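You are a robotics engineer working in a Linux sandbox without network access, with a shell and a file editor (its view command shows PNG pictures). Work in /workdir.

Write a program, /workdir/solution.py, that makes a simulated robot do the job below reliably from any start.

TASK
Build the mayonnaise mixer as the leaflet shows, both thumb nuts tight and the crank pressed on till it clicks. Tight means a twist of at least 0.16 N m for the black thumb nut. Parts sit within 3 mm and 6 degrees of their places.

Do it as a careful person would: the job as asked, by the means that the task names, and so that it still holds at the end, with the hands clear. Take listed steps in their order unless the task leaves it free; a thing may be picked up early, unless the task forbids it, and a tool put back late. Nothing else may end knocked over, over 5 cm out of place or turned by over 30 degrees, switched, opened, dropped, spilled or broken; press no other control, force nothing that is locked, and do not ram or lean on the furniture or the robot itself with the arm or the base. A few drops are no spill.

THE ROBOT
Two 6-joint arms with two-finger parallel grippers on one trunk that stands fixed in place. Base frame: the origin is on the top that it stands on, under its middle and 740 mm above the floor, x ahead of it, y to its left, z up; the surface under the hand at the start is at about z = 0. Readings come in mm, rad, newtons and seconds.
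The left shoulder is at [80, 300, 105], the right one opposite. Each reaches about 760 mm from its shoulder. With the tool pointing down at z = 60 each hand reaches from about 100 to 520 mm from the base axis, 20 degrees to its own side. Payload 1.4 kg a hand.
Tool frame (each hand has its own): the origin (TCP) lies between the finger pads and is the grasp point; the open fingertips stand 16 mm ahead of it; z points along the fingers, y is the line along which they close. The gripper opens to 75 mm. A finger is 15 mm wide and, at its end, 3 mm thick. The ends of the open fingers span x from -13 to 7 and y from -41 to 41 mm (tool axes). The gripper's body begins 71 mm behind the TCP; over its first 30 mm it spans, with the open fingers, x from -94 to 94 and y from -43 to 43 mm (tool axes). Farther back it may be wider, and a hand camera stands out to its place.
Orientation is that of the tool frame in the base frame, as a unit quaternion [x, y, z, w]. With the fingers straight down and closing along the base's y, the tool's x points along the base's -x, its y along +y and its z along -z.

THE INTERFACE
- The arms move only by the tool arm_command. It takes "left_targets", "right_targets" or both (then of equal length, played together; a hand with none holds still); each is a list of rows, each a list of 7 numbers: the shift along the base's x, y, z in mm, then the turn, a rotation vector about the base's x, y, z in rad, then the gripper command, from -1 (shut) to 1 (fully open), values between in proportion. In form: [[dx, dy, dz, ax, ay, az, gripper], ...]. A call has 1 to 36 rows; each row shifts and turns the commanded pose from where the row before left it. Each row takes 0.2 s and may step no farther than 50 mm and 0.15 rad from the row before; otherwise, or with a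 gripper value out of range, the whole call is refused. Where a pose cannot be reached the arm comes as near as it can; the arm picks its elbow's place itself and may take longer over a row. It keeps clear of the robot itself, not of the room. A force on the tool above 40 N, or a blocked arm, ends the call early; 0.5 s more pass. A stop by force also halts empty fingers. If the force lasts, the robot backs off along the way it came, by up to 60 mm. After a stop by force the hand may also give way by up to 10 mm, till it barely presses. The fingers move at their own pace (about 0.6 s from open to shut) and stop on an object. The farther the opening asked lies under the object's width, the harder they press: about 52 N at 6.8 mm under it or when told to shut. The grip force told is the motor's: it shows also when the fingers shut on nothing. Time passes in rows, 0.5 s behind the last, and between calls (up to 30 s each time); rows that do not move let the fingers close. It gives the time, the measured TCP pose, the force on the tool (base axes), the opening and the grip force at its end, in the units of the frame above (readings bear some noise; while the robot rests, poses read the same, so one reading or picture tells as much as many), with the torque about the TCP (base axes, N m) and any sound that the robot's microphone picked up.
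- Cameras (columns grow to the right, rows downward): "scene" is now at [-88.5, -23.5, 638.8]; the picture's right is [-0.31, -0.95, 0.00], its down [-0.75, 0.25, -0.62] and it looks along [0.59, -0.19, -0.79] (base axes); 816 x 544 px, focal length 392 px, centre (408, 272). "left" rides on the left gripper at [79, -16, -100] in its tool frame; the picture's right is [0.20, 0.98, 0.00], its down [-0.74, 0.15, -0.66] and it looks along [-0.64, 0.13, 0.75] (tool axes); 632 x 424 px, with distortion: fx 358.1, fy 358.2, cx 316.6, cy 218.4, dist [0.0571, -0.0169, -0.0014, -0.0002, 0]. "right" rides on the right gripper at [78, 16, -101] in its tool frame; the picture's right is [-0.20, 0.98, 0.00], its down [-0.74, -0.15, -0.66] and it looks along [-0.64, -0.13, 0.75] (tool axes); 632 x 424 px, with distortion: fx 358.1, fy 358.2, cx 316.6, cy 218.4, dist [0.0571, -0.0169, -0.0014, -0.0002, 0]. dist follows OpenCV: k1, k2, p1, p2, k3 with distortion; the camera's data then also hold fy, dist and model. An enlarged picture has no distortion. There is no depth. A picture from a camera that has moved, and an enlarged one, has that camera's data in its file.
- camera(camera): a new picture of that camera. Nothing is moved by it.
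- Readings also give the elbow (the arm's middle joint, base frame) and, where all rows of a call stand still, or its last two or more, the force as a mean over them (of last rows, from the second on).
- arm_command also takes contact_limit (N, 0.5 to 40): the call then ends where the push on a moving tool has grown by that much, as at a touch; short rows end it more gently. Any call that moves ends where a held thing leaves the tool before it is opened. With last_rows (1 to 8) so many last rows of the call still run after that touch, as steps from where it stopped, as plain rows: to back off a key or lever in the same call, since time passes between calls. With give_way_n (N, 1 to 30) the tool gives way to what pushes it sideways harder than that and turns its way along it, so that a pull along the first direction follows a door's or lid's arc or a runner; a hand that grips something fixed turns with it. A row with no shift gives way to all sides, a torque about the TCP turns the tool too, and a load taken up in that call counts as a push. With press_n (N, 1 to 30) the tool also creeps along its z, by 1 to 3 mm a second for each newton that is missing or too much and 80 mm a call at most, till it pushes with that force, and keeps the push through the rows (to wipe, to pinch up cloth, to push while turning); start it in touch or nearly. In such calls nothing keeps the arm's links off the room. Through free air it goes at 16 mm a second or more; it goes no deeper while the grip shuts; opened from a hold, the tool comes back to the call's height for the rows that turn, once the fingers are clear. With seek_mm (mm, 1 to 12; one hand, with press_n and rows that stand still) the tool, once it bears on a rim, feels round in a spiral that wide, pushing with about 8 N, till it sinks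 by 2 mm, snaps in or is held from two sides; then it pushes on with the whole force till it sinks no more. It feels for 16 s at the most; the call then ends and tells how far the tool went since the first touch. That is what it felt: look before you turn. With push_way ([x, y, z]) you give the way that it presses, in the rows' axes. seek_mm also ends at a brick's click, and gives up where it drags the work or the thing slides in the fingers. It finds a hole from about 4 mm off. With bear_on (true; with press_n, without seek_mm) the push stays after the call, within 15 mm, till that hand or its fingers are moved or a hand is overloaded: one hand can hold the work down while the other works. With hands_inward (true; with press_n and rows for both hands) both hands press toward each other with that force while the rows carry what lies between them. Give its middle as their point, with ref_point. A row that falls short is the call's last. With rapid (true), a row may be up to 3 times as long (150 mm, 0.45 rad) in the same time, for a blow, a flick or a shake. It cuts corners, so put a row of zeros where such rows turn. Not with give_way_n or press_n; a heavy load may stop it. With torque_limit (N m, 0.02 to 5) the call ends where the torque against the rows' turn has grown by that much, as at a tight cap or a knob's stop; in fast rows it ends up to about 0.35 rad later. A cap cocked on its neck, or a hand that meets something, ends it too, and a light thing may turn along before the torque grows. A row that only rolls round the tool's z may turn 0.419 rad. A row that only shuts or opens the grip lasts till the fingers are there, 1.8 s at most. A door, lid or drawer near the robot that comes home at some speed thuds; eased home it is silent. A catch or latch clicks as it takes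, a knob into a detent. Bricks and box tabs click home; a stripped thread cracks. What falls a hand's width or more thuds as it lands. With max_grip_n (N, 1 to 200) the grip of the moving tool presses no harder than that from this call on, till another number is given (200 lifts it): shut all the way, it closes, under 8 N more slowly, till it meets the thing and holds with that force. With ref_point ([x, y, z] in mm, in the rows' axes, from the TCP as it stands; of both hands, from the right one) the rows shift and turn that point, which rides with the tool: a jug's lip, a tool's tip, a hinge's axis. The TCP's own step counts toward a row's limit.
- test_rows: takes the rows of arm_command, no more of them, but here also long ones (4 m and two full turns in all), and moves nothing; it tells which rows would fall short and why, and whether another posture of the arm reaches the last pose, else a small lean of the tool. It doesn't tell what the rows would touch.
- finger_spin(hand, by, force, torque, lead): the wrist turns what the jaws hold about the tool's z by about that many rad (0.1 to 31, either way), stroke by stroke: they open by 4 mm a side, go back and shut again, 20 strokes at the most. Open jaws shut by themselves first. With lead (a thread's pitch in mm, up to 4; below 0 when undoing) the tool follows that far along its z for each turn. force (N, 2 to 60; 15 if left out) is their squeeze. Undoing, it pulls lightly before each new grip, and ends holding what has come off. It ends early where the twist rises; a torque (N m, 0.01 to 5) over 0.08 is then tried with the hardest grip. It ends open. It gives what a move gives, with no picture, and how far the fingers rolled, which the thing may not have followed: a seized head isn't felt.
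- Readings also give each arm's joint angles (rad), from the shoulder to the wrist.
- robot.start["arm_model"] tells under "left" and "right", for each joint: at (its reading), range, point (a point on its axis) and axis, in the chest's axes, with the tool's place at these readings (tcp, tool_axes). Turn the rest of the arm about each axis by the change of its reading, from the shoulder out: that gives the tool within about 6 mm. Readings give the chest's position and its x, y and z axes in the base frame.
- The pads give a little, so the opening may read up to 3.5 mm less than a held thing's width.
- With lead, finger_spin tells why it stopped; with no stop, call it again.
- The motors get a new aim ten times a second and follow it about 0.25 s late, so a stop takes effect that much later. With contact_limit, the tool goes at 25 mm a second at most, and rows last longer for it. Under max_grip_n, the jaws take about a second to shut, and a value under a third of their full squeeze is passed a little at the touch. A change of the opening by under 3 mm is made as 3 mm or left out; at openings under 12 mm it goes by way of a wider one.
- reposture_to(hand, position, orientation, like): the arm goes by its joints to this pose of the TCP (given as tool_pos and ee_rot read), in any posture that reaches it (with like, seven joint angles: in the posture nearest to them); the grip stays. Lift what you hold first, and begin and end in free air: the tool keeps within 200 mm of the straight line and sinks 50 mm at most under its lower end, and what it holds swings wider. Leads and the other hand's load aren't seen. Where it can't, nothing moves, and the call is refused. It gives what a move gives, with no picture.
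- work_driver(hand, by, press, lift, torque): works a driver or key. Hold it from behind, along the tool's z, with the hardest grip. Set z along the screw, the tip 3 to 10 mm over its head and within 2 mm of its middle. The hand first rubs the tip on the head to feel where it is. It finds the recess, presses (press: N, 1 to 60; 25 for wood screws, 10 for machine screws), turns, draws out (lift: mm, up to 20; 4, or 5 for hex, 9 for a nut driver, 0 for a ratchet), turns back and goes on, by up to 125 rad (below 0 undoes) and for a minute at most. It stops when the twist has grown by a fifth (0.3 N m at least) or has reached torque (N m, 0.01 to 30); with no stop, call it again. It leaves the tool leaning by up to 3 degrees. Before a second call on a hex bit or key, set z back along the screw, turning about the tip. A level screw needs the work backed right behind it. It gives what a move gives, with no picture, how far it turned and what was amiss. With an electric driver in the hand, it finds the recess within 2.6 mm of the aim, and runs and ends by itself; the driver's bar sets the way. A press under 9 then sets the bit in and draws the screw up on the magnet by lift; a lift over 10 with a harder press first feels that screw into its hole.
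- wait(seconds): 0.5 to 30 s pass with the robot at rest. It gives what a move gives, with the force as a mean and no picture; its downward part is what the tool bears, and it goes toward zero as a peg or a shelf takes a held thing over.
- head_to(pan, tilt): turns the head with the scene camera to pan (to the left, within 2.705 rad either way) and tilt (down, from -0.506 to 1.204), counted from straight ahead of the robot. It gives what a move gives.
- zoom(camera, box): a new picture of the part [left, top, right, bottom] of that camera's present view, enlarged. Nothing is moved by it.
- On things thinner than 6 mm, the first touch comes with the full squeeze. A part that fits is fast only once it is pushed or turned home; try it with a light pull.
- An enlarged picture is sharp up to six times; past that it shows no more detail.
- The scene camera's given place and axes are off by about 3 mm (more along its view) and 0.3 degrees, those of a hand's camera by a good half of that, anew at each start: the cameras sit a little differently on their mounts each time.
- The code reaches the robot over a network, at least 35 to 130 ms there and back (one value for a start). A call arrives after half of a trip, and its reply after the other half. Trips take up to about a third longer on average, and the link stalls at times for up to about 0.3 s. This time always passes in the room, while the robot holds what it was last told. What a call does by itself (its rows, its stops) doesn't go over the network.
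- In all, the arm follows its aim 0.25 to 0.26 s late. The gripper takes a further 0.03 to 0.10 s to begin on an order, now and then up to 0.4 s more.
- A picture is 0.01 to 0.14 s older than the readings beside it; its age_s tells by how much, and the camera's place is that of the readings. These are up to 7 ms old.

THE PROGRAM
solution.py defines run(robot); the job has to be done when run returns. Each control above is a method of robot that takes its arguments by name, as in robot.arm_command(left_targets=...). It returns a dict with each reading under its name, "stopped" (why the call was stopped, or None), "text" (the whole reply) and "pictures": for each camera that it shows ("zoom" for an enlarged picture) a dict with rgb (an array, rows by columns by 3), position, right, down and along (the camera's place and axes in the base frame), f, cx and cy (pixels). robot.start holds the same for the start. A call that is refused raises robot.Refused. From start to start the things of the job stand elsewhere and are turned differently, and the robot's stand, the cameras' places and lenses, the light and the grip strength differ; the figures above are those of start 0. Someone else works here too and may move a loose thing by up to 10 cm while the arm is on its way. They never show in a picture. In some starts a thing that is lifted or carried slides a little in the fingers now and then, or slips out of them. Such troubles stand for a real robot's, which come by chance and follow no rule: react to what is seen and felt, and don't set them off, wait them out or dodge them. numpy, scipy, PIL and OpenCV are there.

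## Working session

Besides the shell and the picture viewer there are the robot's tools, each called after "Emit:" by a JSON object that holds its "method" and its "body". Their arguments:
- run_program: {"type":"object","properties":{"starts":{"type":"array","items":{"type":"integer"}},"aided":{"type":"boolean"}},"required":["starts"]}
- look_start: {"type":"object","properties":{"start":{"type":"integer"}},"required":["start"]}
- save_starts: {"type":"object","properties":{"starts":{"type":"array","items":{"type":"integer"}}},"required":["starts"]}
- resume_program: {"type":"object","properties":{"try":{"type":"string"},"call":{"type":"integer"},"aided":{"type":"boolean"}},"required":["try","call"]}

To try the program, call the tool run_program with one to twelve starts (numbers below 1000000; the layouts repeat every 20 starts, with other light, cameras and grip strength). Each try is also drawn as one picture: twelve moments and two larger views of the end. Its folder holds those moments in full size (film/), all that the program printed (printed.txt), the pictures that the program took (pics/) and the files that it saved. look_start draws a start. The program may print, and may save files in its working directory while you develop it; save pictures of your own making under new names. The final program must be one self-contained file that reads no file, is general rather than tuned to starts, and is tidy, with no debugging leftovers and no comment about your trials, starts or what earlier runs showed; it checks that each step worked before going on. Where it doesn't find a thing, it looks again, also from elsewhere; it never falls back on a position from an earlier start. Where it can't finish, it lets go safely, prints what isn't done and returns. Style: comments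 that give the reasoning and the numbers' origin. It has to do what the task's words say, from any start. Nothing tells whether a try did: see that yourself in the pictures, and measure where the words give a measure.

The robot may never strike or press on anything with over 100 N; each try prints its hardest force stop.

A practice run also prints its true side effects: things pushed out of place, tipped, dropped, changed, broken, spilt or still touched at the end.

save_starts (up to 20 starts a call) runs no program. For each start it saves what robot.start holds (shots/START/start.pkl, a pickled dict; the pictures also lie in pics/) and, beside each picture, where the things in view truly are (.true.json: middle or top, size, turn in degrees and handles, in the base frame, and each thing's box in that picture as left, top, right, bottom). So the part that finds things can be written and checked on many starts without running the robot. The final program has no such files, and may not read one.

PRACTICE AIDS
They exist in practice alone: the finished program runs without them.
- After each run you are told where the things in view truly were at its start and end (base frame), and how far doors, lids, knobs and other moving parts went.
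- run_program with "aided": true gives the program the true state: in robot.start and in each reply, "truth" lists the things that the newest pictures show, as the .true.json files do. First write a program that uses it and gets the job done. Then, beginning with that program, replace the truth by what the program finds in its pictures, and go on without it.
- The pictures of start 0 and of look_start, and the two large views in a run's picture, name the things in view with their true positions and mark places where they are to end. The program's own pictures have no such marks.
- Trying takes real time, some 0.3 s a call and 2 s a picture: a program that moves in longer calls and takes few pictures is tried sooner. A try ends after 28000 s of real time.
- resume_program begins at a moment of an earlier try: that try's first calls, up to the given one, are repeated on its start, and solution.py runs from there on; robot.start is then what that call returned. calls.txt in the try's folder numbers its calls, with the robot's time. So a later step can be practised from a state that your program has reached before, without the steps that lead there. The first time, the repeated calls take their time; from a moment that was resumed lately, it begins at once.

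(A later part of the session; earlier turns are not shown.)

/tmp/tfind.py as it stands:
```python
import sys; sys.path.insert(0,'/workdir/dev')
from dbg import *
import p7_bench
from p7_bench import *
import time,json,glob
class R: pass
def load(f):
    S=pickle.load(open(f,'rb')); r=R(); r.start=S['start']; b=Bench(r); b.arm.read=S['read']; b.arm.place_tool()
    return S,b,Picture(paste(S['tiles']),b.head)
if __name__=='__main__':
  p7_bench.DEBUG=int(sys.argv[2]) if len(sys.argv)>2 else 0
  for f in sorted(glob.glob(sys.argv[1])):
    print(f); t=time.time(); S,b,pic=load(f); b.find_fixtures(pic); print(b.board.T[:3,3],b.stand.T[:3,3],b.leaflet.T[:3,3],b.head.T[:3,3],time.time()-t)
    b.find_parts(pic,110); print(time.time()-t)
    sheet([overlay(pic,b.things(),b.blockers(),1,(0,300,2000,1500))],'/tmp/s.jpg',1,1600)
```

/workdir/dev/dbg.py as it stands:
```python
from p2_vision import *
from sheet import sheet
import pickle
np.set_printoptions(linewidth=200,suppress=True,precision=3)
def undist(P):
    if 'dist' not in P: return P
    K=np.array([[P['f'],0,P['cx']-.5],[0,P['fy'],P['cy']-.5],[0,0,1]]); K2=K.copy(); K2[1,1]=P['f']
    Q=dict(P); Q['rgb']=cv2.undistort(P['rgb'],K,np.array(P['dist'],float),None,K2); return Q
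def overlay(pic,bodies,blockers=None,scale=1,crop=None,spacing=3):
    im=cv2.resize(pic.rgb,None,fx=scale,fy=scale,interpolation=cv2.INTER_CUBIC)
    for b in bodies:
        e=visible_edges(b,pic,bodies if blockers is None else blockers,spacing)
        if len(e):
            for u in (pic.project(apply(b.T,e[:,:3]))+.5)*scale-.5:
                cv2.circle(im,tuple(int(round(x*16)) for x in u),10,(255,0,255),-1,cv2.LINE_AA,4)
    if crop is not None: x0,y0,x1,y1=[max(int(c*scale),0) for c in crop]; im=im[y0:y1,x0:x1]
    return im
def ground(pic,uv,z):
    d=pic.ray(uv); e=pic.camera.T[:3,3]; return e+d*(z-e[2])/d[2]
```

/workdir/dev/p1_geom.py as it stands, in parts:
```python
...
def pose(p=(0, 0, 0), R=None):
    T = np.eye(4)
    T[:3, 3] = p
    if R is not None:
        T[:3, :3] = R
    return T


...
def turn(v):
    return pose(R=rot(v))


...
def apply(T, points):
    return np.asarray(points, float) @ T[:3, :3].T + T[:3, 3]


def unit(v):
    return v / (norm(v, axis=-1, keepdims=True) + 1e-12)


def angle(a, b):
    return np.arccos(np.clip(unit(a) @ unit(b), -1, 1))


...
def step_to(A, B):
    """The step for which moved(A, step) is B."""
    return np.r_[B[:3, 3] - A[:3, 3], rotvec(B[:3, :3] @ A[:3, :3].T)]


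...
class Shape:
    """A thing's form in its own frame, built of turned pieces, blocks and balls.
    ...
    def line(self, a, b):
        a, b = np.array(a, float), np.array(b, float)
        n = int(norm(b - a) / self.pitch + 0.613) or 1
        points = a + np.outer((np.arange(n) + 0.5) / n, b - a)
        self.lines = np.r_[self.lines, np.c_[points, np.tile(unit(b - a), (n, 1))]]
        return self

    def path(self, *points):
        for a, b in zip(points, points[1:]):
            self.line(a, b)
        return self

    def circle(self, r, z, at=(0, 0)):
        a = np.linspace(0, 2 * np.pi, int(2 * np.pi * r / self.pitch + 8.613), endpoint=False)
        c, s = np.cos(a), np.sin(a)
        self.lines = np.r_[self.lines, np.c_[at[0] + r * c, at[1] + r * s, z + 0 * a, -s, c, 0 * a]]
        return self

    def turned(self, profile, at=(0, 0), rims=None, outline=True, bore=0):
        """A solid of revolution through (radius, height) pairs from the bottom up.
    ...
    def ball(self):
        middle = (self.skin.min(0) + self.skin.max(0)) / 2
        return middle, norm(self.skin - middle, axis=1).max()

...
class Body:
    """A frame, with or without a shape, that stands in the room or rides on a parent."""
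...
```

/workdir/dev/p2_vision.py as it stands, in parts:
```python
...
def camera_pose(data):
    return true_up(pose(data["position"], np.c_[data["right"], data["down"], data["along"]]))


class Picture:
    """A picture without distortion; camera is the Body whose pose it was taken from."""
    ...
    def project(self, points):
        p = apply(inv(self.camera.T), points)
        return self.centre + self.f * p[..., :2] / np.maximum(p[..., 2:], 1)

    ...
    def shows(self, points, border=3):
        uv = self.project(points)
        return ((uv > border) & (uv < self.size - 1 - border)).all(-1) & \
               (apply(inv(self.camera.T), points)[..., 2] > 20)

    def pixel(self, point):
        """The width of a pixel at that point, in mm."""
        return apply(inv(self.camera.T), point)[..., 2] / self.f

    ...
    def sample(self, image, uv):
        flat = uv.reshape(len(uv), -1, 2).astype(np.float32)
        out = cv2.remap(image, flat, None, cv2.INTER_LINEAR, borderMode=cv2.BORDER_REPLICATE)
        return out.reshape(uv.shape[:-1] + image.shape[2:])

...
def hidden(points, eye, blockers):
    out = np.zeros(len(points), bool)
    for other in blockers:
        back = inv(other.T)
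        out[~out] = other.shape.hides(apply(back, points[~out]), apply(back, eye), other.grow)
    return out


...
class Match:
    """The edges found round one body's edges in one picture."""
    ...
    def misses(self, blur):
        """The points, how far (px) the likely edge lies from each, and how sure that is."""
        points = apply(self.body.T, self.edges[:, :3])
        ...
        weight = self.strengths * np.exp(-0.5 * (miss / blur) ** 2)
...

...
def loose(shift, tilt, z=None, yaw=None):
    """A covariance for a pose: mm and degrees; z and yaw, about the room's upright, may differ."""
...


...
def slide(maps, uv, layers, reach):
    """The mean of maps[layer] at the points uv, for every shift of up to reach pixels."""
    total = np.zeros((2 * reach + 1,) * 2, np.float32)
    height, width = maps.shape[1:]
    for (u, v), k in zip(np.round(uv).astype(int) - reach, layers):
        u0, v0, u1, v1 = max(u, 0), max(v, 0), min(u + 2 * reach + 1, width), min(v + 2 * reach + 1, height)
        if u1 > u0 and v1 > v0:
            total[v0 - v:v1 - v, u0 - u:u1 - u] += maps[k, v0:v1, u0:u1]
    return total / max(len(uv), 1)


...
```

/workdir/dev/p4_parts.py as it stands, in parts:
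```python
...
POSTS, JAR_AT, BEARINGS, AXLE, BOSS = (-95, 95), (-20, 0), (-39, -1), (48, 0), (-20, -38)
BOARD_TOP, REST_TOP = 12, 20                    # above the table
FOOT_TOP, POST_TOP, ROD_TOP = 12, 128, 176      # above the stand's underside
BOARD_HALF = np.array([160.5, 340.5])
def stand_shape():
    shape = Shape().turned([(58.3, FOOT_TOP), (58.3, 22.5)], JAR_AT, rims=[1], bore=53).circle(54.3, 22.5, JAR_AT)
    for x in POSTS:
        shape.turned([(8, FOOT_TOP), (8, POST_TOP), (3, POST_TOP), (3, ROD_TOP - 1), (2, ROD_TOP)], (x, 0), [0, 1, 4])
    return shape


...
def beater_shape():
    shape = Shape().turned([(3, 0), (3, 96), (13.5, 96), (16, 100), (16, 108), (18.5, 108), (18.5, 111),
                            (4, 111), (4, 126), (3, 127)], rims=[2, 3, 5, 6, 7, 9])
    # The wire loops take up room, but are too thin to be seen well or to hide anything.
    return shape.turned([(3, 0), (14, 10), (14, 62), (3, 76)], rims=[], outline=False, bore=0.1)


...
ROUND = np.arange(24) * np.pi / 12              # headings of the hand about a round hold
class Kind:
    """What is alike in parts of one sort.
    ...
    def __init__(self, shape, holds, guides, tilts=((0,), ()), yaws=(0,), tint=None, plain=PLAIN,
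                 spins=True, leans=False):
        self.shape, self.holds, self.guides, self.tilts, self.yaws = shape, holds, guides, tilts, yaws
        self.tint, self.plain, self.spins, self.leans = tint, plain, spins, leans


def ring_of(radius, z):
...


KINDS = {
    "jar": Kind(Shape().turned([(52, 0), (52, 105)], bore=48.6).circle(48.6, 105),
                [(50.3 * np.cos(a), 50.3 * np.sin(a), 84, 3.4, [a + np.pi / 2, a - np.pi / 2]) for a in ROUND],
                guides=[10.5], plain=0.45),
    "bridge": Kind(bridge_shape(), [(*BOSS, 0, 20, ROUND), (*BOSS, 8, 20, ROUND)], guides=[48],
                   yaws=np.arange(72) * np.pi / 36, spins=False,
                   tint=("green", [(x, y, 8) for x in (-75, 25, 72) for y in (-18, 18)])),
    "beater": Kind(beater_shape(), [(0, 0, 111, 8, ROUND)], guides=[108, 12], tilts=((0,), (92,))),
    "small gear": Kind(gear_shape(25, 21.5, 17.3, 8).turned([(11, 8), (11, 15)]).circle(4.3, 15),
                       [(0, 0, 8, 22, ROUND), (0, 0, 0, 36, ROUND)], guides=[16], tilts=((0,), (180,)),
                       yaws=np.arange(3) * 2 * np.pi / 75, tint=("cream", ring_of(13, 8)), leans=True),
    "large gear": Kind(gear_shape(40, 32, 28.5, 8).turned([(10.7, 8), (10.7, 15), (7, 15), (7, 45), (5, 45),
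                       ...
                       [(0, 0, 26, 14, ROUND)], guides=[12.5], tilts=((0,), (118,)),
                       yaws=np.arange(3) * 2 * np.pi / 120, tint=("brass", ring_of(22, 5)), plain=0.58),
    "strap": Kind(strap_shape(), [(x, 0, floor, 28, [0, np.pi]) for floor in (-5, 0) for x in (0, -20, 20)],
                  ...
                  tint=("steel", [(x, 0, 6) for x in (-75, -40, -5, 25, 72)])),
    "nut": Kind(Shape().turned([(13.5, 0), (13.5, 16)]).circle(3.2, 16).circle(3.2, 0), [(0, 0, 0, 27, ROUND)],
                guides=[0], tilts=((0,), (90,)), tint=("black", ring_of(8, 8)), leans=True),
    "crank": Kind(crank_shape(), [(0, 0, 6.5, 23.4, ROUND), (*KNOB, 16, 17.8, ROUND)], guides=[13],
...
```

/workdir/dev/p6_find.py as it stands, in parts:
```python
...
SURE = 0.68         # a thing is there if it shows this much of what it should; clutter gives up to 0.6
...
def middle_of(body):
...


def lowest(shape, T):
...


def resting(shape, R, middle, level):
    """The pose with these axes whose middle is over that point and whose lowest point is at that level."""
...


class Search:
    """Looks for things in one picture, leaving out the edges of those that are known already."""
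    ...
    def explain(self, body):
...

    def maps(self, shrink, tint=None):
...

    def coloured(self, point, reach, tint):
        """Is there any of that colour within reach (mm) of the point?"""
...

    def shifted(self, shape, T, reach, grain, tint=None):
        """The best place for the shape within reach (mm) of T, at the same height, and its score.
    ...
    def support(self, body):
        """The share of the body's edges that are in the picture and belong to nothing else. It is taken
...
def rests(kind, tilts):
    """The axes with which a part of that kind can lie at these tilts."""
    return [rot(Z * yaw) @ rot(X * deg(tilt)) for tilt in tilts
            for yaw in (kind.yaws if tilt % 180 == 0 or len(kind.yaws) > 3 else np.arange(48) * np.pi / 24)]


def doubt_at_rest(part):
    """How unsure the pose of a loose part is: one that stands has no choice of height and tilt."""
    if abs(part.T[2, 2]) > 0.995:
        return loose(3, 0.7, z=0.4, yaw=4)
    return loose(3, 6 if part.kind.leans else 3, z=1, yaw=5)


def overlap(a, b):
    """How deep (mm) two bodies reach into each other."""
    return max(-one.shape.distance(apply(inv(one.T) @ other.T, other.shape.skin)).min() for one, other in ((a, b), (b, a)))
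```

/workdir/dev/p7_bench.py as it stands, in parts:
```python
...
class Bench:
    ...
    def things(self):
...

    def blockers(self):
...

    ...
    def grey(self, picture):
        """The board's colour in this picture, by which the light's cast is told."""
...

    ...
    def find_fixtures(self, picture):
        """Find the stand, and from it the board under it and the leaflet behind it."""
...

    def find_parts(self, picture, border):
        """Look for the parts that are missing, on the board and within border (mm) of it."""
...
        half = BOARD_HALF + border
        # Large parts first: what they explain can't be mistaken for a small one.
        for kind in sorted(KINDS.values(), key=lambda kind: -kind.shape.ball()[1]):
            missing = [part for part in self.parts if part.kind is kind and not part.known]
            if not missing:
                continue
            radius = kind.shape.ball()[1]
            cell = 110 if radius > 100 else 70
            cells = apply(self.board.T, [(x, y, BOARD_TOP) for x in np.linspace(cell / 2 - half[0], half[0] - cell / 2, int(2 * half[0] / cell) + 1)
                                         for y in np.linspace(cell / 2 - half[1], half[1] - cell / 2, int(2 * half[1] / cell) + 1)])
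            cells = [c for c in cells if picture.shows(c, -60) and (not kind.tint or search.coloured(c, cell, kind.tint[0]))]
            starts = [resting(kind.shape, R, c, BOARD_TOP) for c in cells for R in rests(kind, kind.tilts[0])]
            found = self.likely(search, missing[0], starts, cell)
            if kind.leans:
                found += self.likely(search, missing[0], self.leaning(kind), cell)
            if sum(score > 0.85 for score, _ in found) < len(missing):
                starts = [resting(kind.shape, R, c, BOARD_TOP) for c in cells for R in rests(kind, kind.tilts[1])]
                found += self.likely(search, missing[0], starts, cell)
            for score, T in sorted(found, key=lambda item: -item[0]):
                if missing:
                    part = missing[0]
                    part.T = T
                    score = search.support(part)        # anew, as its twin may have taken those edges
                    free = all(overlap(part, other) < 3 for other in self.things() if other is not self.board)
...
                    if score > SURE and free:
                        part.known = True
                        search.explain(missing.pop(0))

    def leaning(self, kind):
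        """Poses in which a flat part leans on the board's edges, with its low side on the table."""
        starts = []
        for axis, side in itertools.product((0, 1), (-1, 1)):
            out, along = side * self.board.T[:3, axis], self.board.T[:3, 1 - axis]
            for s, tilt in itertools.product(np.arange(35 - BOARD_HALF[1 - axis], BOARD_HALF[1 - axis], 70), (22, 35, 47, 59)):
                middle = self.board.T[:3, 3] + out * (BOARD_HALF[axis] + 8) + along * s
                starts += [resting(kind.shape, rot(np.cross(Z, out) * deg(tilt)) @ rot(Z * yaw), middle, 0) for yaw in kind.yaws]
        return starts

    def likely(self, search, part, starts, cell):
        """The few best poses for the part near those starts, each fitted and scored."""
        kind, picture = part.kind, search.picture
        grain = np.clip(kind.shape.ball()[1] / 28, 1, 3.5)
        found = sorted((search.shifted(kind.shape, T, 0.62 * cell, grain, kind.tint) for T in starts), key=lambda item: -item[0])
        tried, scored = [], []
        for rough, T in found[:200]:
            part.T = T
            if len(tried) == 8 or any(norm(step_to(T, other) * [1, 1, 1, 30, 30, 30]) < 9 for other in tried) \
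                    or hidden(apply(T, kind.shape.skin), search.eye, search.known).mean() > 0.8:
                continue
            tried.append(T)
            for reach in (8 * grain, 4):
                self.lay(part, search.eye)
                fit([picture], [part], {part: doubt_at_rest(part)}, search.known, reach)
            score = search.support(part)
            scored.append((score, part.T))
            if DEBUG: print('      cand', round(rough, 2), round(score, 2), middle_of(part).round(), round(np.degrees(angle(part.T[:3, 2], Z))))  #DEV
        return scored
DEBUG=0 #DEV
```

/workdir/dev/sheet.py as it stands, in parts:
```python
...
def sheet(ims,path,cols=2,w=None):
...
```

View /tmp/s.jpg

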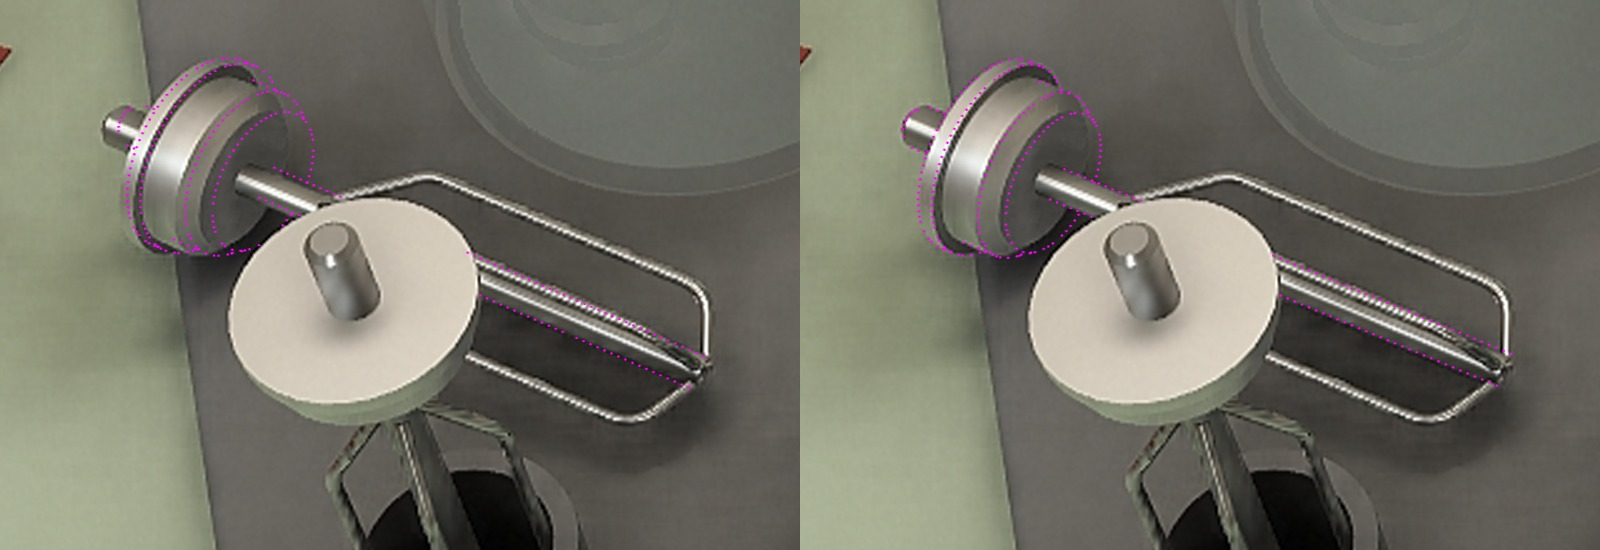

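```bash
cd /workdir; python3 - <<'E'
p='/workdir/dev/p4_parts.py'; s=open(p).read()
s=s.replace("[(58.3, FOOT_TOP), (58.3, 22.5)], JAR_AT, rims=[1], bore=53).circle(54.3, 22.5, JAR_AT)","[(59, FOOT_TOP), (59, 23.4)], JAR_AT, rims=[1], bore=53).circle(55, 23.4, JAR_AT)")
s=s.replace("tilts=((0,), (92,))","tilts=((0,), (88,))").replace("[(8, FOOT_TOP), (8, POST_TOP)","[(7.9, FOOT_TOP), (7.9, POST_TOP)")
s=s.replace("[(3, 0), (14, 10), (14, 62), (3, 76)]","[(3, 0), (15, 10), (15, 62), (3, 76)]")
open(p,'w').write(s)
p='/workdir/dev/p2_vision.py'; s=open(p).read()
s=s.replace('''    """The mean of maps[layer] at the points uv, for every shift of up to reach pixels."""
    total = np.zeros((2 * reach + 1,) * 2, np.float32)
''','''    """The mean of maps[layer] at the points uv, for every shift of up to reach pixels.
    The layers count about alike, however many points each has."""
    total = np.zeros((len(maps),) + (2 * reach + 1,) * 2, np.float32)
''').replace("total[v0 - v:v1 - v, u0 - u:u1 - u] +=","total[k, v0 - v:v1 - v, u0 - u:u1 - u] +=").replace("    return total / max(len(uv), 1)\n","""    counts = np.bincount(layers, minlength=len(maps))
    weights = 1 / (counts + 0.5 * counts.mean())
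    return np.tensordot(weights, total, 1) / (weights @ counts)
""")
open(p,'w').write(s)
p='/workdir/dev/p7_bench.py'; s=open(p).read()
s=s.replace("if len(tried) == 8 or","if len(tried) == 12 or").replace("[1, 1, 1, 30, 30, 30]) < 9","[1, 1, 1, 30, 30, 30]) < 12")
open(p,'w').write(s)
E
python3 /tmp/tfind.py 'runs/008_start0/survey.pkl' 1 | awk '/jar/{f=1} /funnel/{f=0} f' | head -32 | tail -20;  python3 /tmp/tfind.py 'runs/008_start[0137]*/survey.pkl' 0 | grep -v '^[{[]'
```

```text
      cand 0.2 0.46 [ 500. -185.   75.] 0
      cand 0.42 0.35 [ 451. -548.   30.] 87
      cand 0.41 0.33 [ 471. -539.   29.] 88
      cand 0.41 0.33 [ 469. -543.   29.] 88
      cand 0.4 0.3 [ 459. -546.   30.] 88
      cand 0.39 0.32 [ 446. -550.   29.] 90
      cand 0.38 0.41 [ 475. -538.   29.] 89
      cand 0.37 0.28 [ 477. -532.   29.] 88
      cand 0.35 0.37 [ 481. -527.   29.] 88
      cand 0.35 0.41 [ 406. -481.   30.] 90
      cand 0.34 0.41 [ 411. -474.   30.] 89
      cand 0.34 0.39 [ 406. -482.   29.] 89
      cand 0.34 0.23 [ 481. -518.   29.] 88
   left beater 1.06 [294.  42.  76.] 0 True
   right beater 0.46 [ 500. -185.   75.] 0 True
   right beater 0.41 [ 411. -474.   30.] 89 True
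   right beater 0.41 [ 406. -481.   30.] 90 True
   right beater 0.41 [ 475. -538.   29.] 89 False
   right beater 0.39 [ 354. -512.   76.] 1 True
   right beater 0.39 [ 406. -482.   29.] 89 True
runs/008_start0/survey.pkl
   bridge 1.1 [ 502. -243.   26.] 0 True
   strap 1.11 [ 428. -243.   23.] 0 True
   jar 1.34 [427. -20.  65.] 1 True
   left beater 1.06 [294.  42.  76.] 0 True
   funnel 1.15 [ 386. -548.   48.] 0 True
   large gear 0.94 [ 398. -430.   41.] 0 True
   drip pin 1.01 [ 502. -478.   50.] 0 True
   crank 1.1 [ 519. -406.   23.] 89 True
   left small gear 1.03 [ 182. -376.    8.] 0 True
   right small gear 0.66 [ 561. -121.   19.] 43 False
   left thumb nut 0.97 [ 449. -515.   20.] 0 True
24.06900930404663
runs/008_start1/survey.pkl
   bridge 1.11 [ 497. -247.   26.] 0 True
   strap 1.12 [ 423. -247.   23.] 0 True
   jar 1.1 [528.  29.  65.] 1 True
   left beater 1.02 [411. -97.  76.] 1 True
   right beater 1.01 [368.   3.  76.] 0 True
   funnel 1.05 [ 445. -524.   48.] 0 True
   large gear 1.06 [ 348. -442.   41.] 0 True
   drip pin 1.07 [ 498. -482.   50.] 0 True
   crank 1.12 [ 432. -424.   23.] 89 True
   left small gear 0.95 [ 268. -417.   20.] 0 True
   left thumb nut 1.0 [ 328. -522.   20.] 0 True
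20.110410928726196
runs/008_start12/survey.pkl
   bridge 1.09 [ 504. -233.   26.] 0 True
   strap 1.09 [ 430. -246.   23.] 0 True
   jar 1.12 [493.  14.  65.] 1 True
   left beater 1.01 [366. -77.  76.] 1 True
   right beater 0.99 [299.  -6.  76.] 0 True
   funnel 1.04 [ 505. -556.   48.] 0 True
   large gear 0.6 [ 368. -484.   41.] 0 True
   drip pin 1.0 [ 505. -481.   50.] 0 True
   crank 1.1 [ 428. -392.   23.] 88 True
   left small gear 0.98 [ 275. -416.   20.] 0 True
   right small gear 0.93 [ 286. -518.   20.] 0 True
   left thumb nut 0.77 [ 220. -404.   16.] 59 True
   right thumb nut 0.58 [282.  42.  20.] 0 True
21.835418462753296
runs/008_start3/survey.pkl
   bridge 1.11 [ 496. -239.   26.] 0 True
   strap 1.13 [ 422. -239.   23.] 1 True
   jar 1.11 [421.  27.  65.] 1 True
   left beater 1.04 [287.  45.  76.] 1 True
   right beater 0.93 [483. -90.  76.] 0 True
   funnel 1.08 [ 433. -512.   48.] 0 True
   large gear 0.98 [ 494. -404.   41.] 0 True
   drip pin 1.04 [ 498. -474.   50.] 0 True
   crank 1.04 [ 337. -484.   23.] 89 True
   left small gear 0.95 [ 269. -440.   20.] 0 True
   right small gear 0.94 [ 190. -401.    8.] 0 True
   left thumb nut 0.96 [ 408. -445.   20.] 0 True
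19.486275672912598
runs/008_start7/survey.pkl
   bridge 1.12 [ 500. -243.   26.] 0 True
   strap 1.11 [ 426. -243.   23.] 0 True
   jar 1.26 [456.   2.  65.] 1 True
   left beater 1.09 [353. -84.  76.] 1 True
   right beater 1.02 [353. -15.  76.] 1 True
   funnel 1.14 [ 516. -538.   48.] 0 True
   large gear 1.03 [ 350. -459.   41.] 0 True
   drip pin 1.06 [ 501. -478.   50.] 0 True
   crank 0.89 [ 446. -491.   22.] 89 True
   left thumb nut 1.02 [ 513. -430.   20.] 0 True
   right thumb nut 0.99 [ 272. -432.   20.] 0 True
15.453895568847656
```

```bash
cd /workdir; python3 - <<'E'
p='/workdir/dev/p7_bench.py'; s=open(p).read()
a=s.index("    def find_parts("); b=s.index("    def leaning(")
s=s[:a]+'''    def find_parts(self, picture, border):
        """Look for the parts that are missing, on the board and within border (mm) of it."""
        search = Search(picture, self.blockers(), self.stand.T[:3, 3], self.grey(picture))
        # Large and plain things first: what they explain can't be mistaken for something else.
        for fallen, kind in itertools.product((0, 1), sorted(KINDS.values(), key=lambda kind: -kind.shape.ball()[1])):
            missing = [part for part in self.parts if part.kind is kind and not part.known]
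            if not missing:
                continue
            cell = 110 if kind.shape.ball()[1] > 100 else 70
            xs, ys = (np.linspace(cell / 2 - half, half - cell / 2, int(2 * half / cell) + 1) for half in BOARD_HALF + border)
            cells = [c for c in apply(self.board.T, list(itertools.product(xs, ys, [BOARD_TOP])))
                     if picture.shows(c, -60) and (not kind.tint or search.coloured(c, cell, kind.tint[0]))]
            starts = [resting(kind.shape, R, c, BOARD_TOP) for c in cells for R in rests(kind, kind.tilts[fallen])]
            found = self.likely(search, missing[0], starts, cell)
            if kind.leans and not fallen:
                found += self.likely(search, missing[0], self.leaning(kind), cell)
            for _, T in sorted(found, key=lambda item: -item[0]):
                if missing:
                    part = missing[0]
                    part.T = T
                    # It is judged anew, as its twin may have taken those edges meanwhile.
                    score = search.support(part)
                    free = all(overlap(part, other) < 3 for other in self.things() if other is not self.board)
                    if DEBUG or score > .55: print('  ', part.name, round(score, 2), middle_of(part).round(), round(np.degrees(angle(T[:3, 2], Z))), free)  #DEV
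                    if score > SURE and free:
                        part.known = True
                        search.explain(missing.pop(0))

'''+s[b:]
s=s.replace("""                fit([picture], [part], {part: doubt_at_rest(part)}, search.known, reach)
""","""                fit([picture], [part], {part: doubt_at_rest(part)}, search.known, reach)
                line_up_teeth(part, [picture], search.known)
""")
open(p,'w').write(s)
p='/workdir/dev/p6_find.py'; s=open(p).read()
s=s.replace('''            for yaw in (kind.yaws if tilt % 180 == 0 or len(kind.yaws) > 3 else np.arange(48) * np.pi / 24)]
''','''            for yaw in (kind.yaws if tilt % 180 == 0 or len(kind.yaws) > 3 else np.arange(48) * np.pi / 24)]


def line_up_teeth(part, pictures, blockers):
    """Turn a gear about its axis to where its teeth lie best on those in the pictures."""
    if part.kind.teeth:
        start, tried = part.local, []
        for yaw in np.arange(-3, 3) * np.pi / 3 / part.kind.teeth:
            part.local = start @ turn(Z * yaw)
            matches = [Match(part, picture, blockers, 3) for picture in pictures]
            tried.append((sum(m.misses(0.8)[2].sum() for m in matches if len(m.edges)), -abs(yaw), yaw))
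        part.local = start @ turn(Z * max(tried)[2])
''')
open(p,'w').write(s)
p='/workdir/dev/p4_parts.py'; s=open(p).read()
s=s.replace("                 spins=True, leans=False):","                 teeth=0, spins=True, leans=False):").replace("self.tint, self.plain, self.spins, self.leans = tint, plain, spins, leans","self.tint, self.plain, self.teeth, self.spins, self.leans = tint, plain, teeth, spins, leans\n        if teeth:\n            self.yaws = np.arange(3) * 2 * np.pi / 3 / teeth")
s=s.replace("yaws=np.arange(3) * 2 * np.pi / 75,","teeth=25,").replace("yaws=np.arange(3) * 2 * np.pi / 120,","teeth=40,")
open(p,'w').write(s)
E
python3 /tmp/tfind.py 'runs/008_start[0]*/survey.pkl' 0 | grep -v '^[{[]';python3 /tmp/tfind.py 'runs/008_start12/survey.pkl' 0 | grep -v '^[{[]'
```

```text
runs/008_start0/survey.pkl
   bridge 1.1 [ 502. -243.   26.] 0 True
   strap 1.11 [ 428. -243.   23.] 0 True
   jar 1.34 [427. -20.  65.] 1 True
   left beater 1.06 [294.  42.  76.] 0 True
   funnel 1.15 [ 386. -548.   48.] 0 True
   large gear 0.96 [ 398. -430.   41.] 0 True
   drip pin 1.01 [ 502. -478.   50.] 0 True
   crank 1.1 [ 519. -406.   23.] 89 True
   left small gear 1.03 [ 182. -376.    8.] 0 True
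   right small gear 0.65 [ 561. -121.   19.] 43 True
   left thumb nut 0.97 [ 449. -515.   20.] 0 True
   right thumb nut 0.62 [ 385. -546.   26.] 84 False
   right thumb nut 0.59 [ 384. -548.   26.] 93 False
28.480168104171753
runs/008_start12/survey.pkl
   bridge 1.09 [ 504. -233.   26.] 0 True
   strap 1.09 [ 430. -246.   23.] 0 True
   jar 1.12 [493.  14.  65.] 1 True
   left beater 1.01 [366. -77.  76.] 1 True
   right beater 0.99 [299.  -6.  76.] 0 True
   funnel 1.04 [ 505. -556.   48.] 0 True
   large gear 0.62 [ 368. -484.   41.] 0 True
   drip pin 1.0 [ 505. -481.   50.] 0 True
   crank 1.1 [ 428. -392.   23.] 88 True
   left small gear 0.98 [ 275. -416.   20.] 0 True
   right small gear 0.93 [ 286. -518.   20.] 0 True
   left thumb nut 0.77 [ 220. -404.   16.] 59 True
   right thumb nut 0.58 [282.  42.  20.] 0 True
24.890023946762085
```

```bash
cd /workdir; python3 /tmp/tfind.py 'runs/008_start0/survey.pkl' 1 | awk '/left thumb/{f=1} f' | grep -A12 -m1 -B13 'right beater' | head -20; cat > /tmp/t4.py <<'E'
import sys; sys.path.insert(0,'/tmp')
from tfind import *
S,b,pic=load('runs/008_start12/survey.pkl'); b.find_fixtures(pic)
P={p.name:p for p in b.parts}
p=P['large gear']; p.T=pose((368,-484,12)); s=Search(pic,b.blockers(),b.stand.T[:3,3],b.grey(pic))
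for r in (8,4): fit([pic],[p],{p:doubt_at_rest(p)},b.blockers(),r); line_up_teeth(p,[pic],b.blockers())
ims=[]; u=pic.project(np.array([368,-484,30.])); cr=(u[0]-110,u[1]-110,u[0]+110,u[1]+110)
print(s.support(p)); ims.append(overlay(pic,[p],b.blockers(),3,cr))
p=P['left thumb nut']; p.T=resting(p.shape,rot(-Y*deg(59)),np.array([220,-404,0]),0)
for r in (8,4): fit([pic],[p],{p:doubt_at_rest(p)},b.blockers(),r)
print(s.support(p),p.T,lowest(p.shape,p.T))
u=pic.project(np.array([220,-404,15.])); cr=(u[0]-55,u[1]-55,u[0]+55,u[1]+55);ims.append(overlay(pic,[p],b.blockers(),6,cr))
sheet(ims,'/tmp/s.jpg',2)
E
python3 /tmp/t4.py
```

```text
   right thumb nut 0 [ 587. -369.    8.] 0 False
      cand 0.31 0.38 [ 562. -338.   17.] 89
      cand 0.3 0.22 [ 448. -548.   31.] 86
      cand 0.3 0.19 [ 459. -546.   30.] 88
      cand 0.3 0.2 [ 443. -547.   31.] 85
      cand 0.29 0.24 [ 471. -539.   29.] 88
      cand 0.29 0.17 [ 461. -218.   30.] 90
      cand 0.29 0.25 [ 243. -318.   30.] 91
      cand 0.29 0.03 [ 353. -216.   41.] 90
      cand 0.28 0.32 [ 469. -543.   29.] 88
      cand 0.28 0.3 [ 475. -538.   29.] 88
      cand 0.28 0.22 [ 416. -472.   30.] 89
      cand 0.28 0 [ 602. -265.   17.] 88
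   right beater 0.38 [ 562. -338.   17.] 89 False
   right beater 0.32 [ 469. -543.   29.] 88 False
   right beater 0.3 [ 475. -538.   29.] 88 False
   right beater 0.25 [ 243. -318.   30.] 91 False
   right beater 0.24 [ 471. -539.   29.] 88 False
   right beater 0.22 [ 416. -472.   30.] 89 False
   right beater 0.22 [ 448. -548.   31.] 86 False
{'stand': array([  0.8, 955. ]), "stand's foot": array([  0.65, 157.  ]), 'board': array([  0.74, 292.  ]), 'rack': array([  0.73, 520.  ]), 'leaflet': array([  0.72, 923.  ])}
1.009780821411499
0.7645497275759455 [[   0.517   -0.01    -0.856  226.622]
 [  -0.002    1.      -0.012 -403.748]
 [   0.856    0.008    0.517   11.665]
 [   0.       0.       0.       1.   ]] 0.10854080225468188
```

View /tmp/s.jpg

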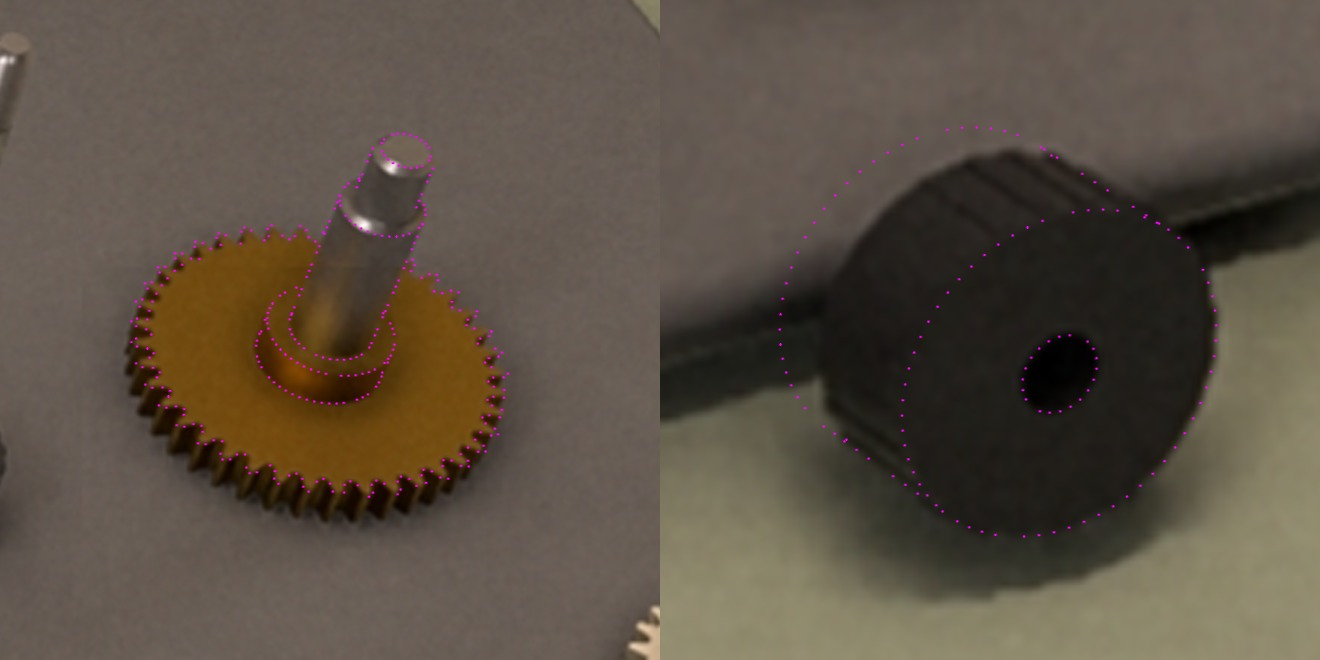

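```bash
cd /workdir; cat > /tmp/t4.py <<'E'
import sys; sys.path.insert(0,'/tmp')
from tfind import *
ims=[]
for f in sorted(glob.glob('runs/00[2-7]*/log.pkl')):
    L=pickle.load(open(f,'rb')); s=int(f.split('start')[1].split('/')[0])
    for c in {0:[(277,-605,13),(447,-517,20)],4:[(247,-447,20),(400,-527,20)]}[s]:
        for i,P in enumerate(L):
            try: pic=Picture(P,Body('c',T=camera_pose(P)))
            except Exception as e: continue
            c=np.array(c,float)
            if pic.shows(c,10) and pic.pixel(c)<.45:
                u=pic.project(c); w=(30 if P['cam']=='scene' else 45)/pic.pixel(c); im=pic.rgb[max(int(u[1]-w),0):int(u[1]+w),max(int(u[0]-w),0):int(u[0]+w)]
                ims.append(cv2.putText(cv2.resize((255*(im/255)**.6).astype(np.uint8),(400,400),interpolation=cv2.INTER_CUBIC),f'{f[5:8]}:{i}',(5,20),0,.7,(255,0,0),2))
print(len(ims)); sheet(ims[:8],'/tmp/s.jpg',4)
E
python3 /tmp/t4.py
```

```text
7
```

View /tmp/s.jpg

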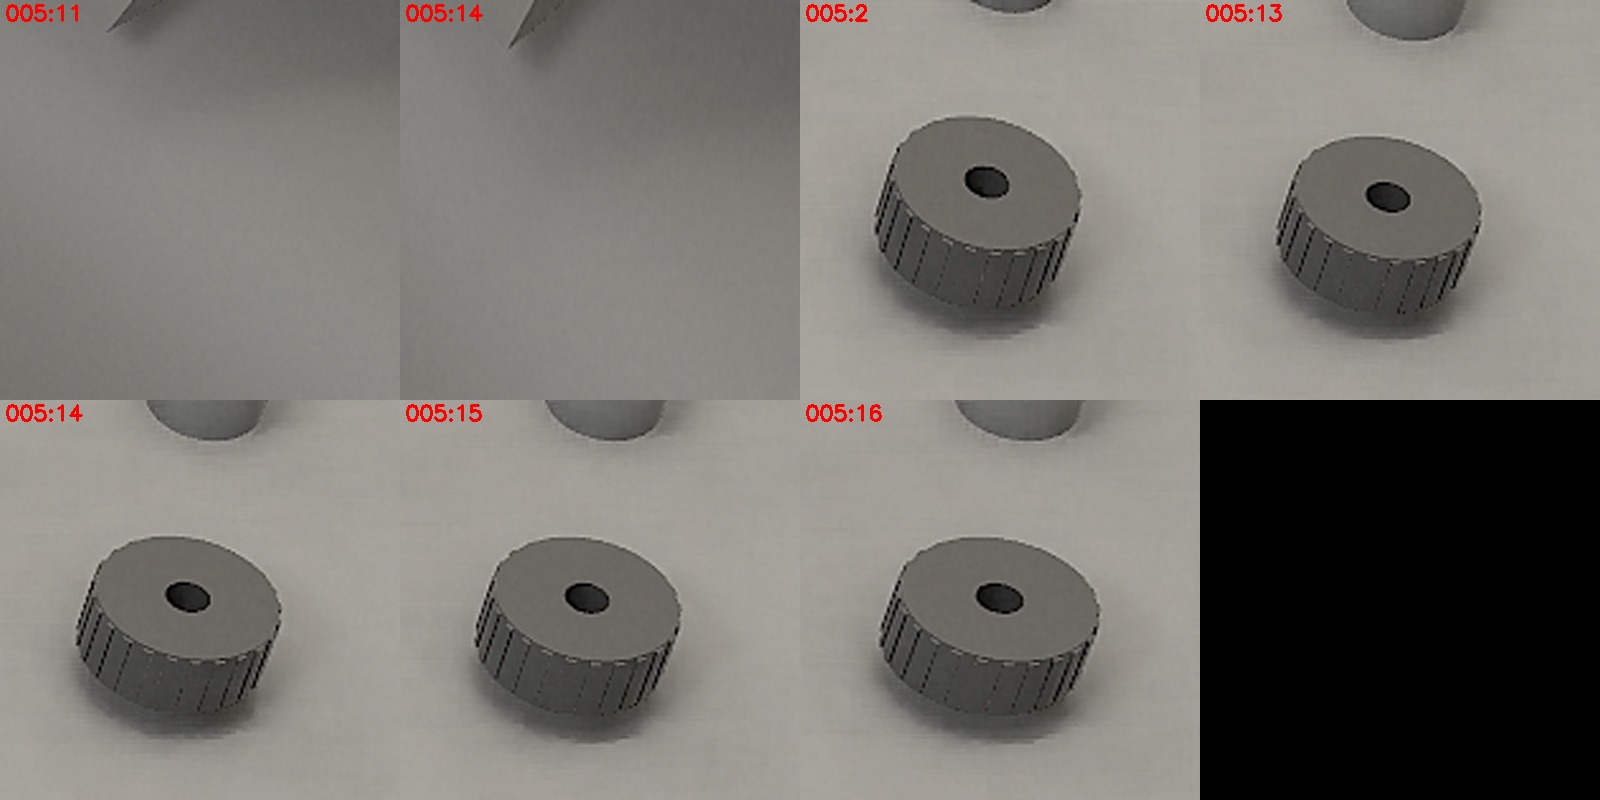

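```bash
cd /workdir; python3 - <<'E'
p='/workdir/dev/p4_parts.py'; s=open(p).read()
s=s.replace("""Kind(Shape().turned([(13.5, 0), (13.5, 16)]).circle(3.2, 16).circle(3.2, 0), [(0, 0, 0, 27, ROUND)],
                guides=[0], tilts=((0,), (90,)), tint=("black", ring_of(8, 8)), leans=True),""","""Kind(Shape().turned([(6.5, 0), (6.5, 4.5), (13.3, 4.5), (13.3, 16)]).circle(3.1, 16).circle(3.1, 0),
                [(0, 0, 2, 26.6, ROUND)], guides=[0], tilts=((0,), (90, 180)), tint=("black", ring_of(8, 10)), leans=True),""")
open(p,'w').write(s)
p='/workdir/dev/p7_bench.py'; s=open(p).read()
s=s.replace("""                    free = all(overlap(part, other) < 3 for other in self.things() if other is not self.board)
""","""                    free = self.has_room(part, 3)
""")
s=s.replace("""    def leaning(self""",'''    def has_room(self, part, tolerance):
        return all(overlap(part, other) < tolerance for other in self.things() if other not in (part, self.board))

    def leaning(self''')
s=s.replace("""            if len(tried) == 12 or any(norm(step_to(T, other) * [1, 1, 1, 30, 30, 30]) < 12 for other in tried) \\
                    or hidden(apply(T, kind.shape.skin), search.eye, search.known).mean() > 0.8:
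                continue
            tried.append(T)
""","""            if len(scored) == 10 or any(norm(step_to(T, other) * [1, 1, 1, 30, 30, 30]) < 12 for other in tried):
                continue
            tried.append(T)
            if not self.has_room(part, 6) or hidden(apply(T, kind.shape.skin), search.eye, search.known).mean() > 0.8:
                continue
""").replace("found[:200]","found[:300]").replace("ball()[1] / 28, 1, 3.5","ball()[1] / 38, 1, 3").replace("for reach in (8 * grain, 4):","for reach in (8 * grain, 6, 4):")
open(p,'w').write(s)
E
python3 /tmp/tfind.py 'runs/008_start[0]*/survey.pkl' 0 | grep -v '^[{[]';python3 /tmp/tfind.py 'runs/008_start12/survey.pkl' 0 | grep -v '^[{[]'
```

```text
runs/008_start0/survey.pkl
   bridge 1.11 [ 501. -243.   26.] 0 True
   strap 1.11 [ 428. -243.   23.] 0 True
   jar 1.35 [428. -20.  65.] 1 True
   left beater 1.06 [294.  42.  76.] 0 True
   funnel 1.15 [ 386. -548.   48.] 0 True
   large gear 0.97 [ 398. -430.   41.] 0 True
   drip pin 1.01 [ 502. -478.   50.] 0 True
   crank 1.1 [ 519. -405.   23.] 89 True
   left small gear 1.03 [ 182. -376.    8.] 0 True
   left thumb nut 1.08 [ 449. -515.   20.] 1 True
   right thumb nut 0.58 [ 498. -550.   25.] 88 False
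27.93366241455078
runs/008_start12/survey.pkl
   bridge 1.09 [ 504. -232.   26.] 0 True
   strap 1.09 [ 430. -246.   23.] 1 True
   jar 1.09 [493.  14.  65.] 1 True
   left beater 1.02 [366. -77.  76.] 1 True
   right beater 0.99 [299.  -6.  76.] 1 True
   funnel 1.06 [ 505. -556.   48.] 0 True
   large gear 1.01 [ 371. -486.   41.] 0 True
   drip pin 1.0 [ 505. -481.   50.] 0 True
   crank 1.11 [ 428. -392.   23.] 88 True
   left small gear 0.99 [ 275. -416.   20.] 0 True
   right small gear 0.93 [ 286. -518.   20.] 0 True
   left thumb nut 0.87 [ 221. -405.   13.] 57 True
   right thumb nut 0.63 [ 367. -407.   20.] 0 True
22.915642738342285
```

```bash
cd /workdir; python3 /tmp/tfind.py 'runs/008_start0/survey.pkl' 1 | awk '/left thumb/{f=1} f' | grep -m1 -B10 'right beater'; cat > /tmp/t4.py <<'E'
import sys; sys.path.insert(0,'/tmp')
from tfind import *
S,b,pic=load('runs/008_start0/survey.pkl'); b.find_fixtures(pic)
P={p.name:p for p in b.parts}; P['left beater'].T=pose((294,42,12)); P['left beater'].known=True
p=P['right beater']; s=Search(pic,b.blockers(),b.stand.T[:3,3],b.grey(pic))
for g in (2.4,1.7,1):
  for dx in (0,30):
    F=sorted((s.shifted(p.shape,resting(p.shape,R,np.array([368+dx,41+dx,0]),12),43,g) for R in rests(p.kind,[88])),key=lambda i:-i[0])
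    print([round(float(f[0]),2) for f in F[:5]],F[0][1][:3,2:].ravel())
p.T=F[0][1]; print(middle_of(p),[(o.name,round(overlap(p,o),1)) for o in b.things()])
p7_bench.DEBUG=1
b.likely(s,p,[resting(p.shape,R,np.array([368,41,0]),12) for R in rests(p.kind,[88])],70)
E
python3 /tmp/t4.py
```

```text
      cand 0.3 0.29 [ 463. -547.   29.] 89
      cand 0.29 0.33 [ 462. -537.   32.] 85
      cand 0.28 0.22 [ 448. -548.   31.] 86
      cand 0.27 0.04 [ 351. -215.   42.] 89
      cand 0.27 0.0 [ 572. -345.   17.] 88
      cand 0.27 0.21 [ 443. -546.   32.] 84
      cand 0.27 0 [ 590. -179.   17.] 88
      cand 0.26 0.3 [ 478. -522.   31.] 92
      cand 0.26 0.2 [ 385. -568.   29.] 88
      cand 0.26 0.39 [ 406. -480.   31.] 86
   right beater 0.39 [ 406. -480.   31.] 86 False
{'stand': array([  0.81, 955.  ]), "stand's foot": array([  0.65, 157.  ]), 'board': array([  0.72, 291.  ]), 'rack': array([  0.71, 520.  ]), 'leaflet': array([  0.74, 923.  ])}
[0.2, 0.19, 0.19, 0.18, 0.18] [  0.608 326.65    0.793  -8.939   0.035  26.72 ]
[0.19, 0.18, 0.18, 0.18, 0.17] [  0.707 318.265   0.707  -0.754   0.035  26.72 ]
[0.21, 0.19, 0.18, 0.18, 0.18] [  0.608 327.193   0.793  -9.02    0.035  26.72 ]
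[0.23, 0.19, 0.18, 0.18, 0.18] [  0.608 329.102   0.793  -7.81    0.035  26.72 ]
[0.27, 0.22, 0.2, 0.19, 0.17] [  0.707 324.258   0.707  -0.436   0.035  26.72 ]
[0.26, 0.23, 0.21, 0.21, 0.19] [  0.707 325.891   0.707  -0.08    0.035  26.72 ]
[370.765  44.794  28.936] [('stand', np.float64(-132.0)), ("stand's foot", np.float64(-101.9)), ('board', np.float64(-0.0)), ('rack', np.float64(-13.1)), ('leaflet', np.float64(-135.6)), ("strap's rests", np.float64(-128.4)), ('room', np.float64(-12.0)), ('left beater', np.float64(-15.2))]
      cand 0.21 0.59 [365.  40.  32.] 85
      cand 0.19 0.55 [363.  47.  29.] 87
      cand 0.18 0.53 [377.  38.  30.] 90
      cand 0.18 0.27 [378.  -6.  32.] 92
      cand 0.18 0.0 [403.  67.  31.] 91
      cand 0.17 0.5 [385.  36.  30.] 92
      cand 0.17 0.0 [403.  61.  32.] 92
      cand 0.15 0.46 [349.  79.  30.] 88
      cand 0.15 0.29 [367.   4.  32.] 85
      cand 0.15 0.42 [353.  80.  30.] 90
```

```bash
cd /workdir; cat > /tmp/t4.py <<'E'
import sys; sys.path.insert(0,'/tmp')
from tfind import *
S,b,pic=load('runs/008_start0/survey.pkl'); b.find_fixtures(pic)
P={p.name:p for p in b.parts}; P['left beater'].T=pose((294,42,12)); P['left beater'].known=True
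p=P['right beater']; R=rot(Z*deg(137))@rot(X*deg(88)); p.T=resting(p.shape,R,np.array([371,43,0]),12)
for r in (8,4,4): fit([pic],[p],{p:loose(3,2,z=.5,yaw=5)},b.blockers(),r)
print(p.T)
eye=pic.camera.T[:3,3]; a=p.T[:3,2]; side=unit(np.cross(a,eye-middle_of(p)))
g=np.stack(np.meshgrid(np.arange(-10,140,.1),np.arange(-25,25,.1)),-1)
im=pic.sample(pic.rgb,pic.project(p.T[:3,3]+g[...,:1]*a+g[...,1:]*side)); im=(255*(im/255)**.7).astype(np.uint8)
for z in range(0,131,10): cv2.line(im,(100+z*10,0),(100+z*10,20),(255,0,0)); cv2.putText(im,str(z),(100+z*10,35),0,.5,(255,0,0))
for r in (-18.5,-16,-15,-4,-3,3,4,15,16,18.5): cv2.line(im,(0,int(250+r*10)),(40,int(250+r*10)),(255,0,0))
o=overlay(pic,[p],b.blockers(),1,None,2); im2=pic.sample(o,pic.project(p.T[:3,3]+g[...,:1]*a+g[...,1:]*side))
print(np.degrees(angle(a,eye-middle_of(p))))
sheet([im,im2],'/tmp/s.jpg',1)
E
python3 /tmp/t4.py
```

```text
{'stand': array([  0.81, 955.  ]), "stand's foot": array([  0.65, 157.  ]), 'board': array([  0.72, 291.  ]), 'rack': array([  0.71, 520.  ]), 'leaflet': array([  0.74, 923.  ])}
[[ -0.741  -0.017   0.672 329.218]
 [  0.672  -0.019   0.74   -3.428]
 [ -0.      1.      0.025  26.68 ]
 [  0.      0.      0.      1.   ]]
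116.34511654279129
```

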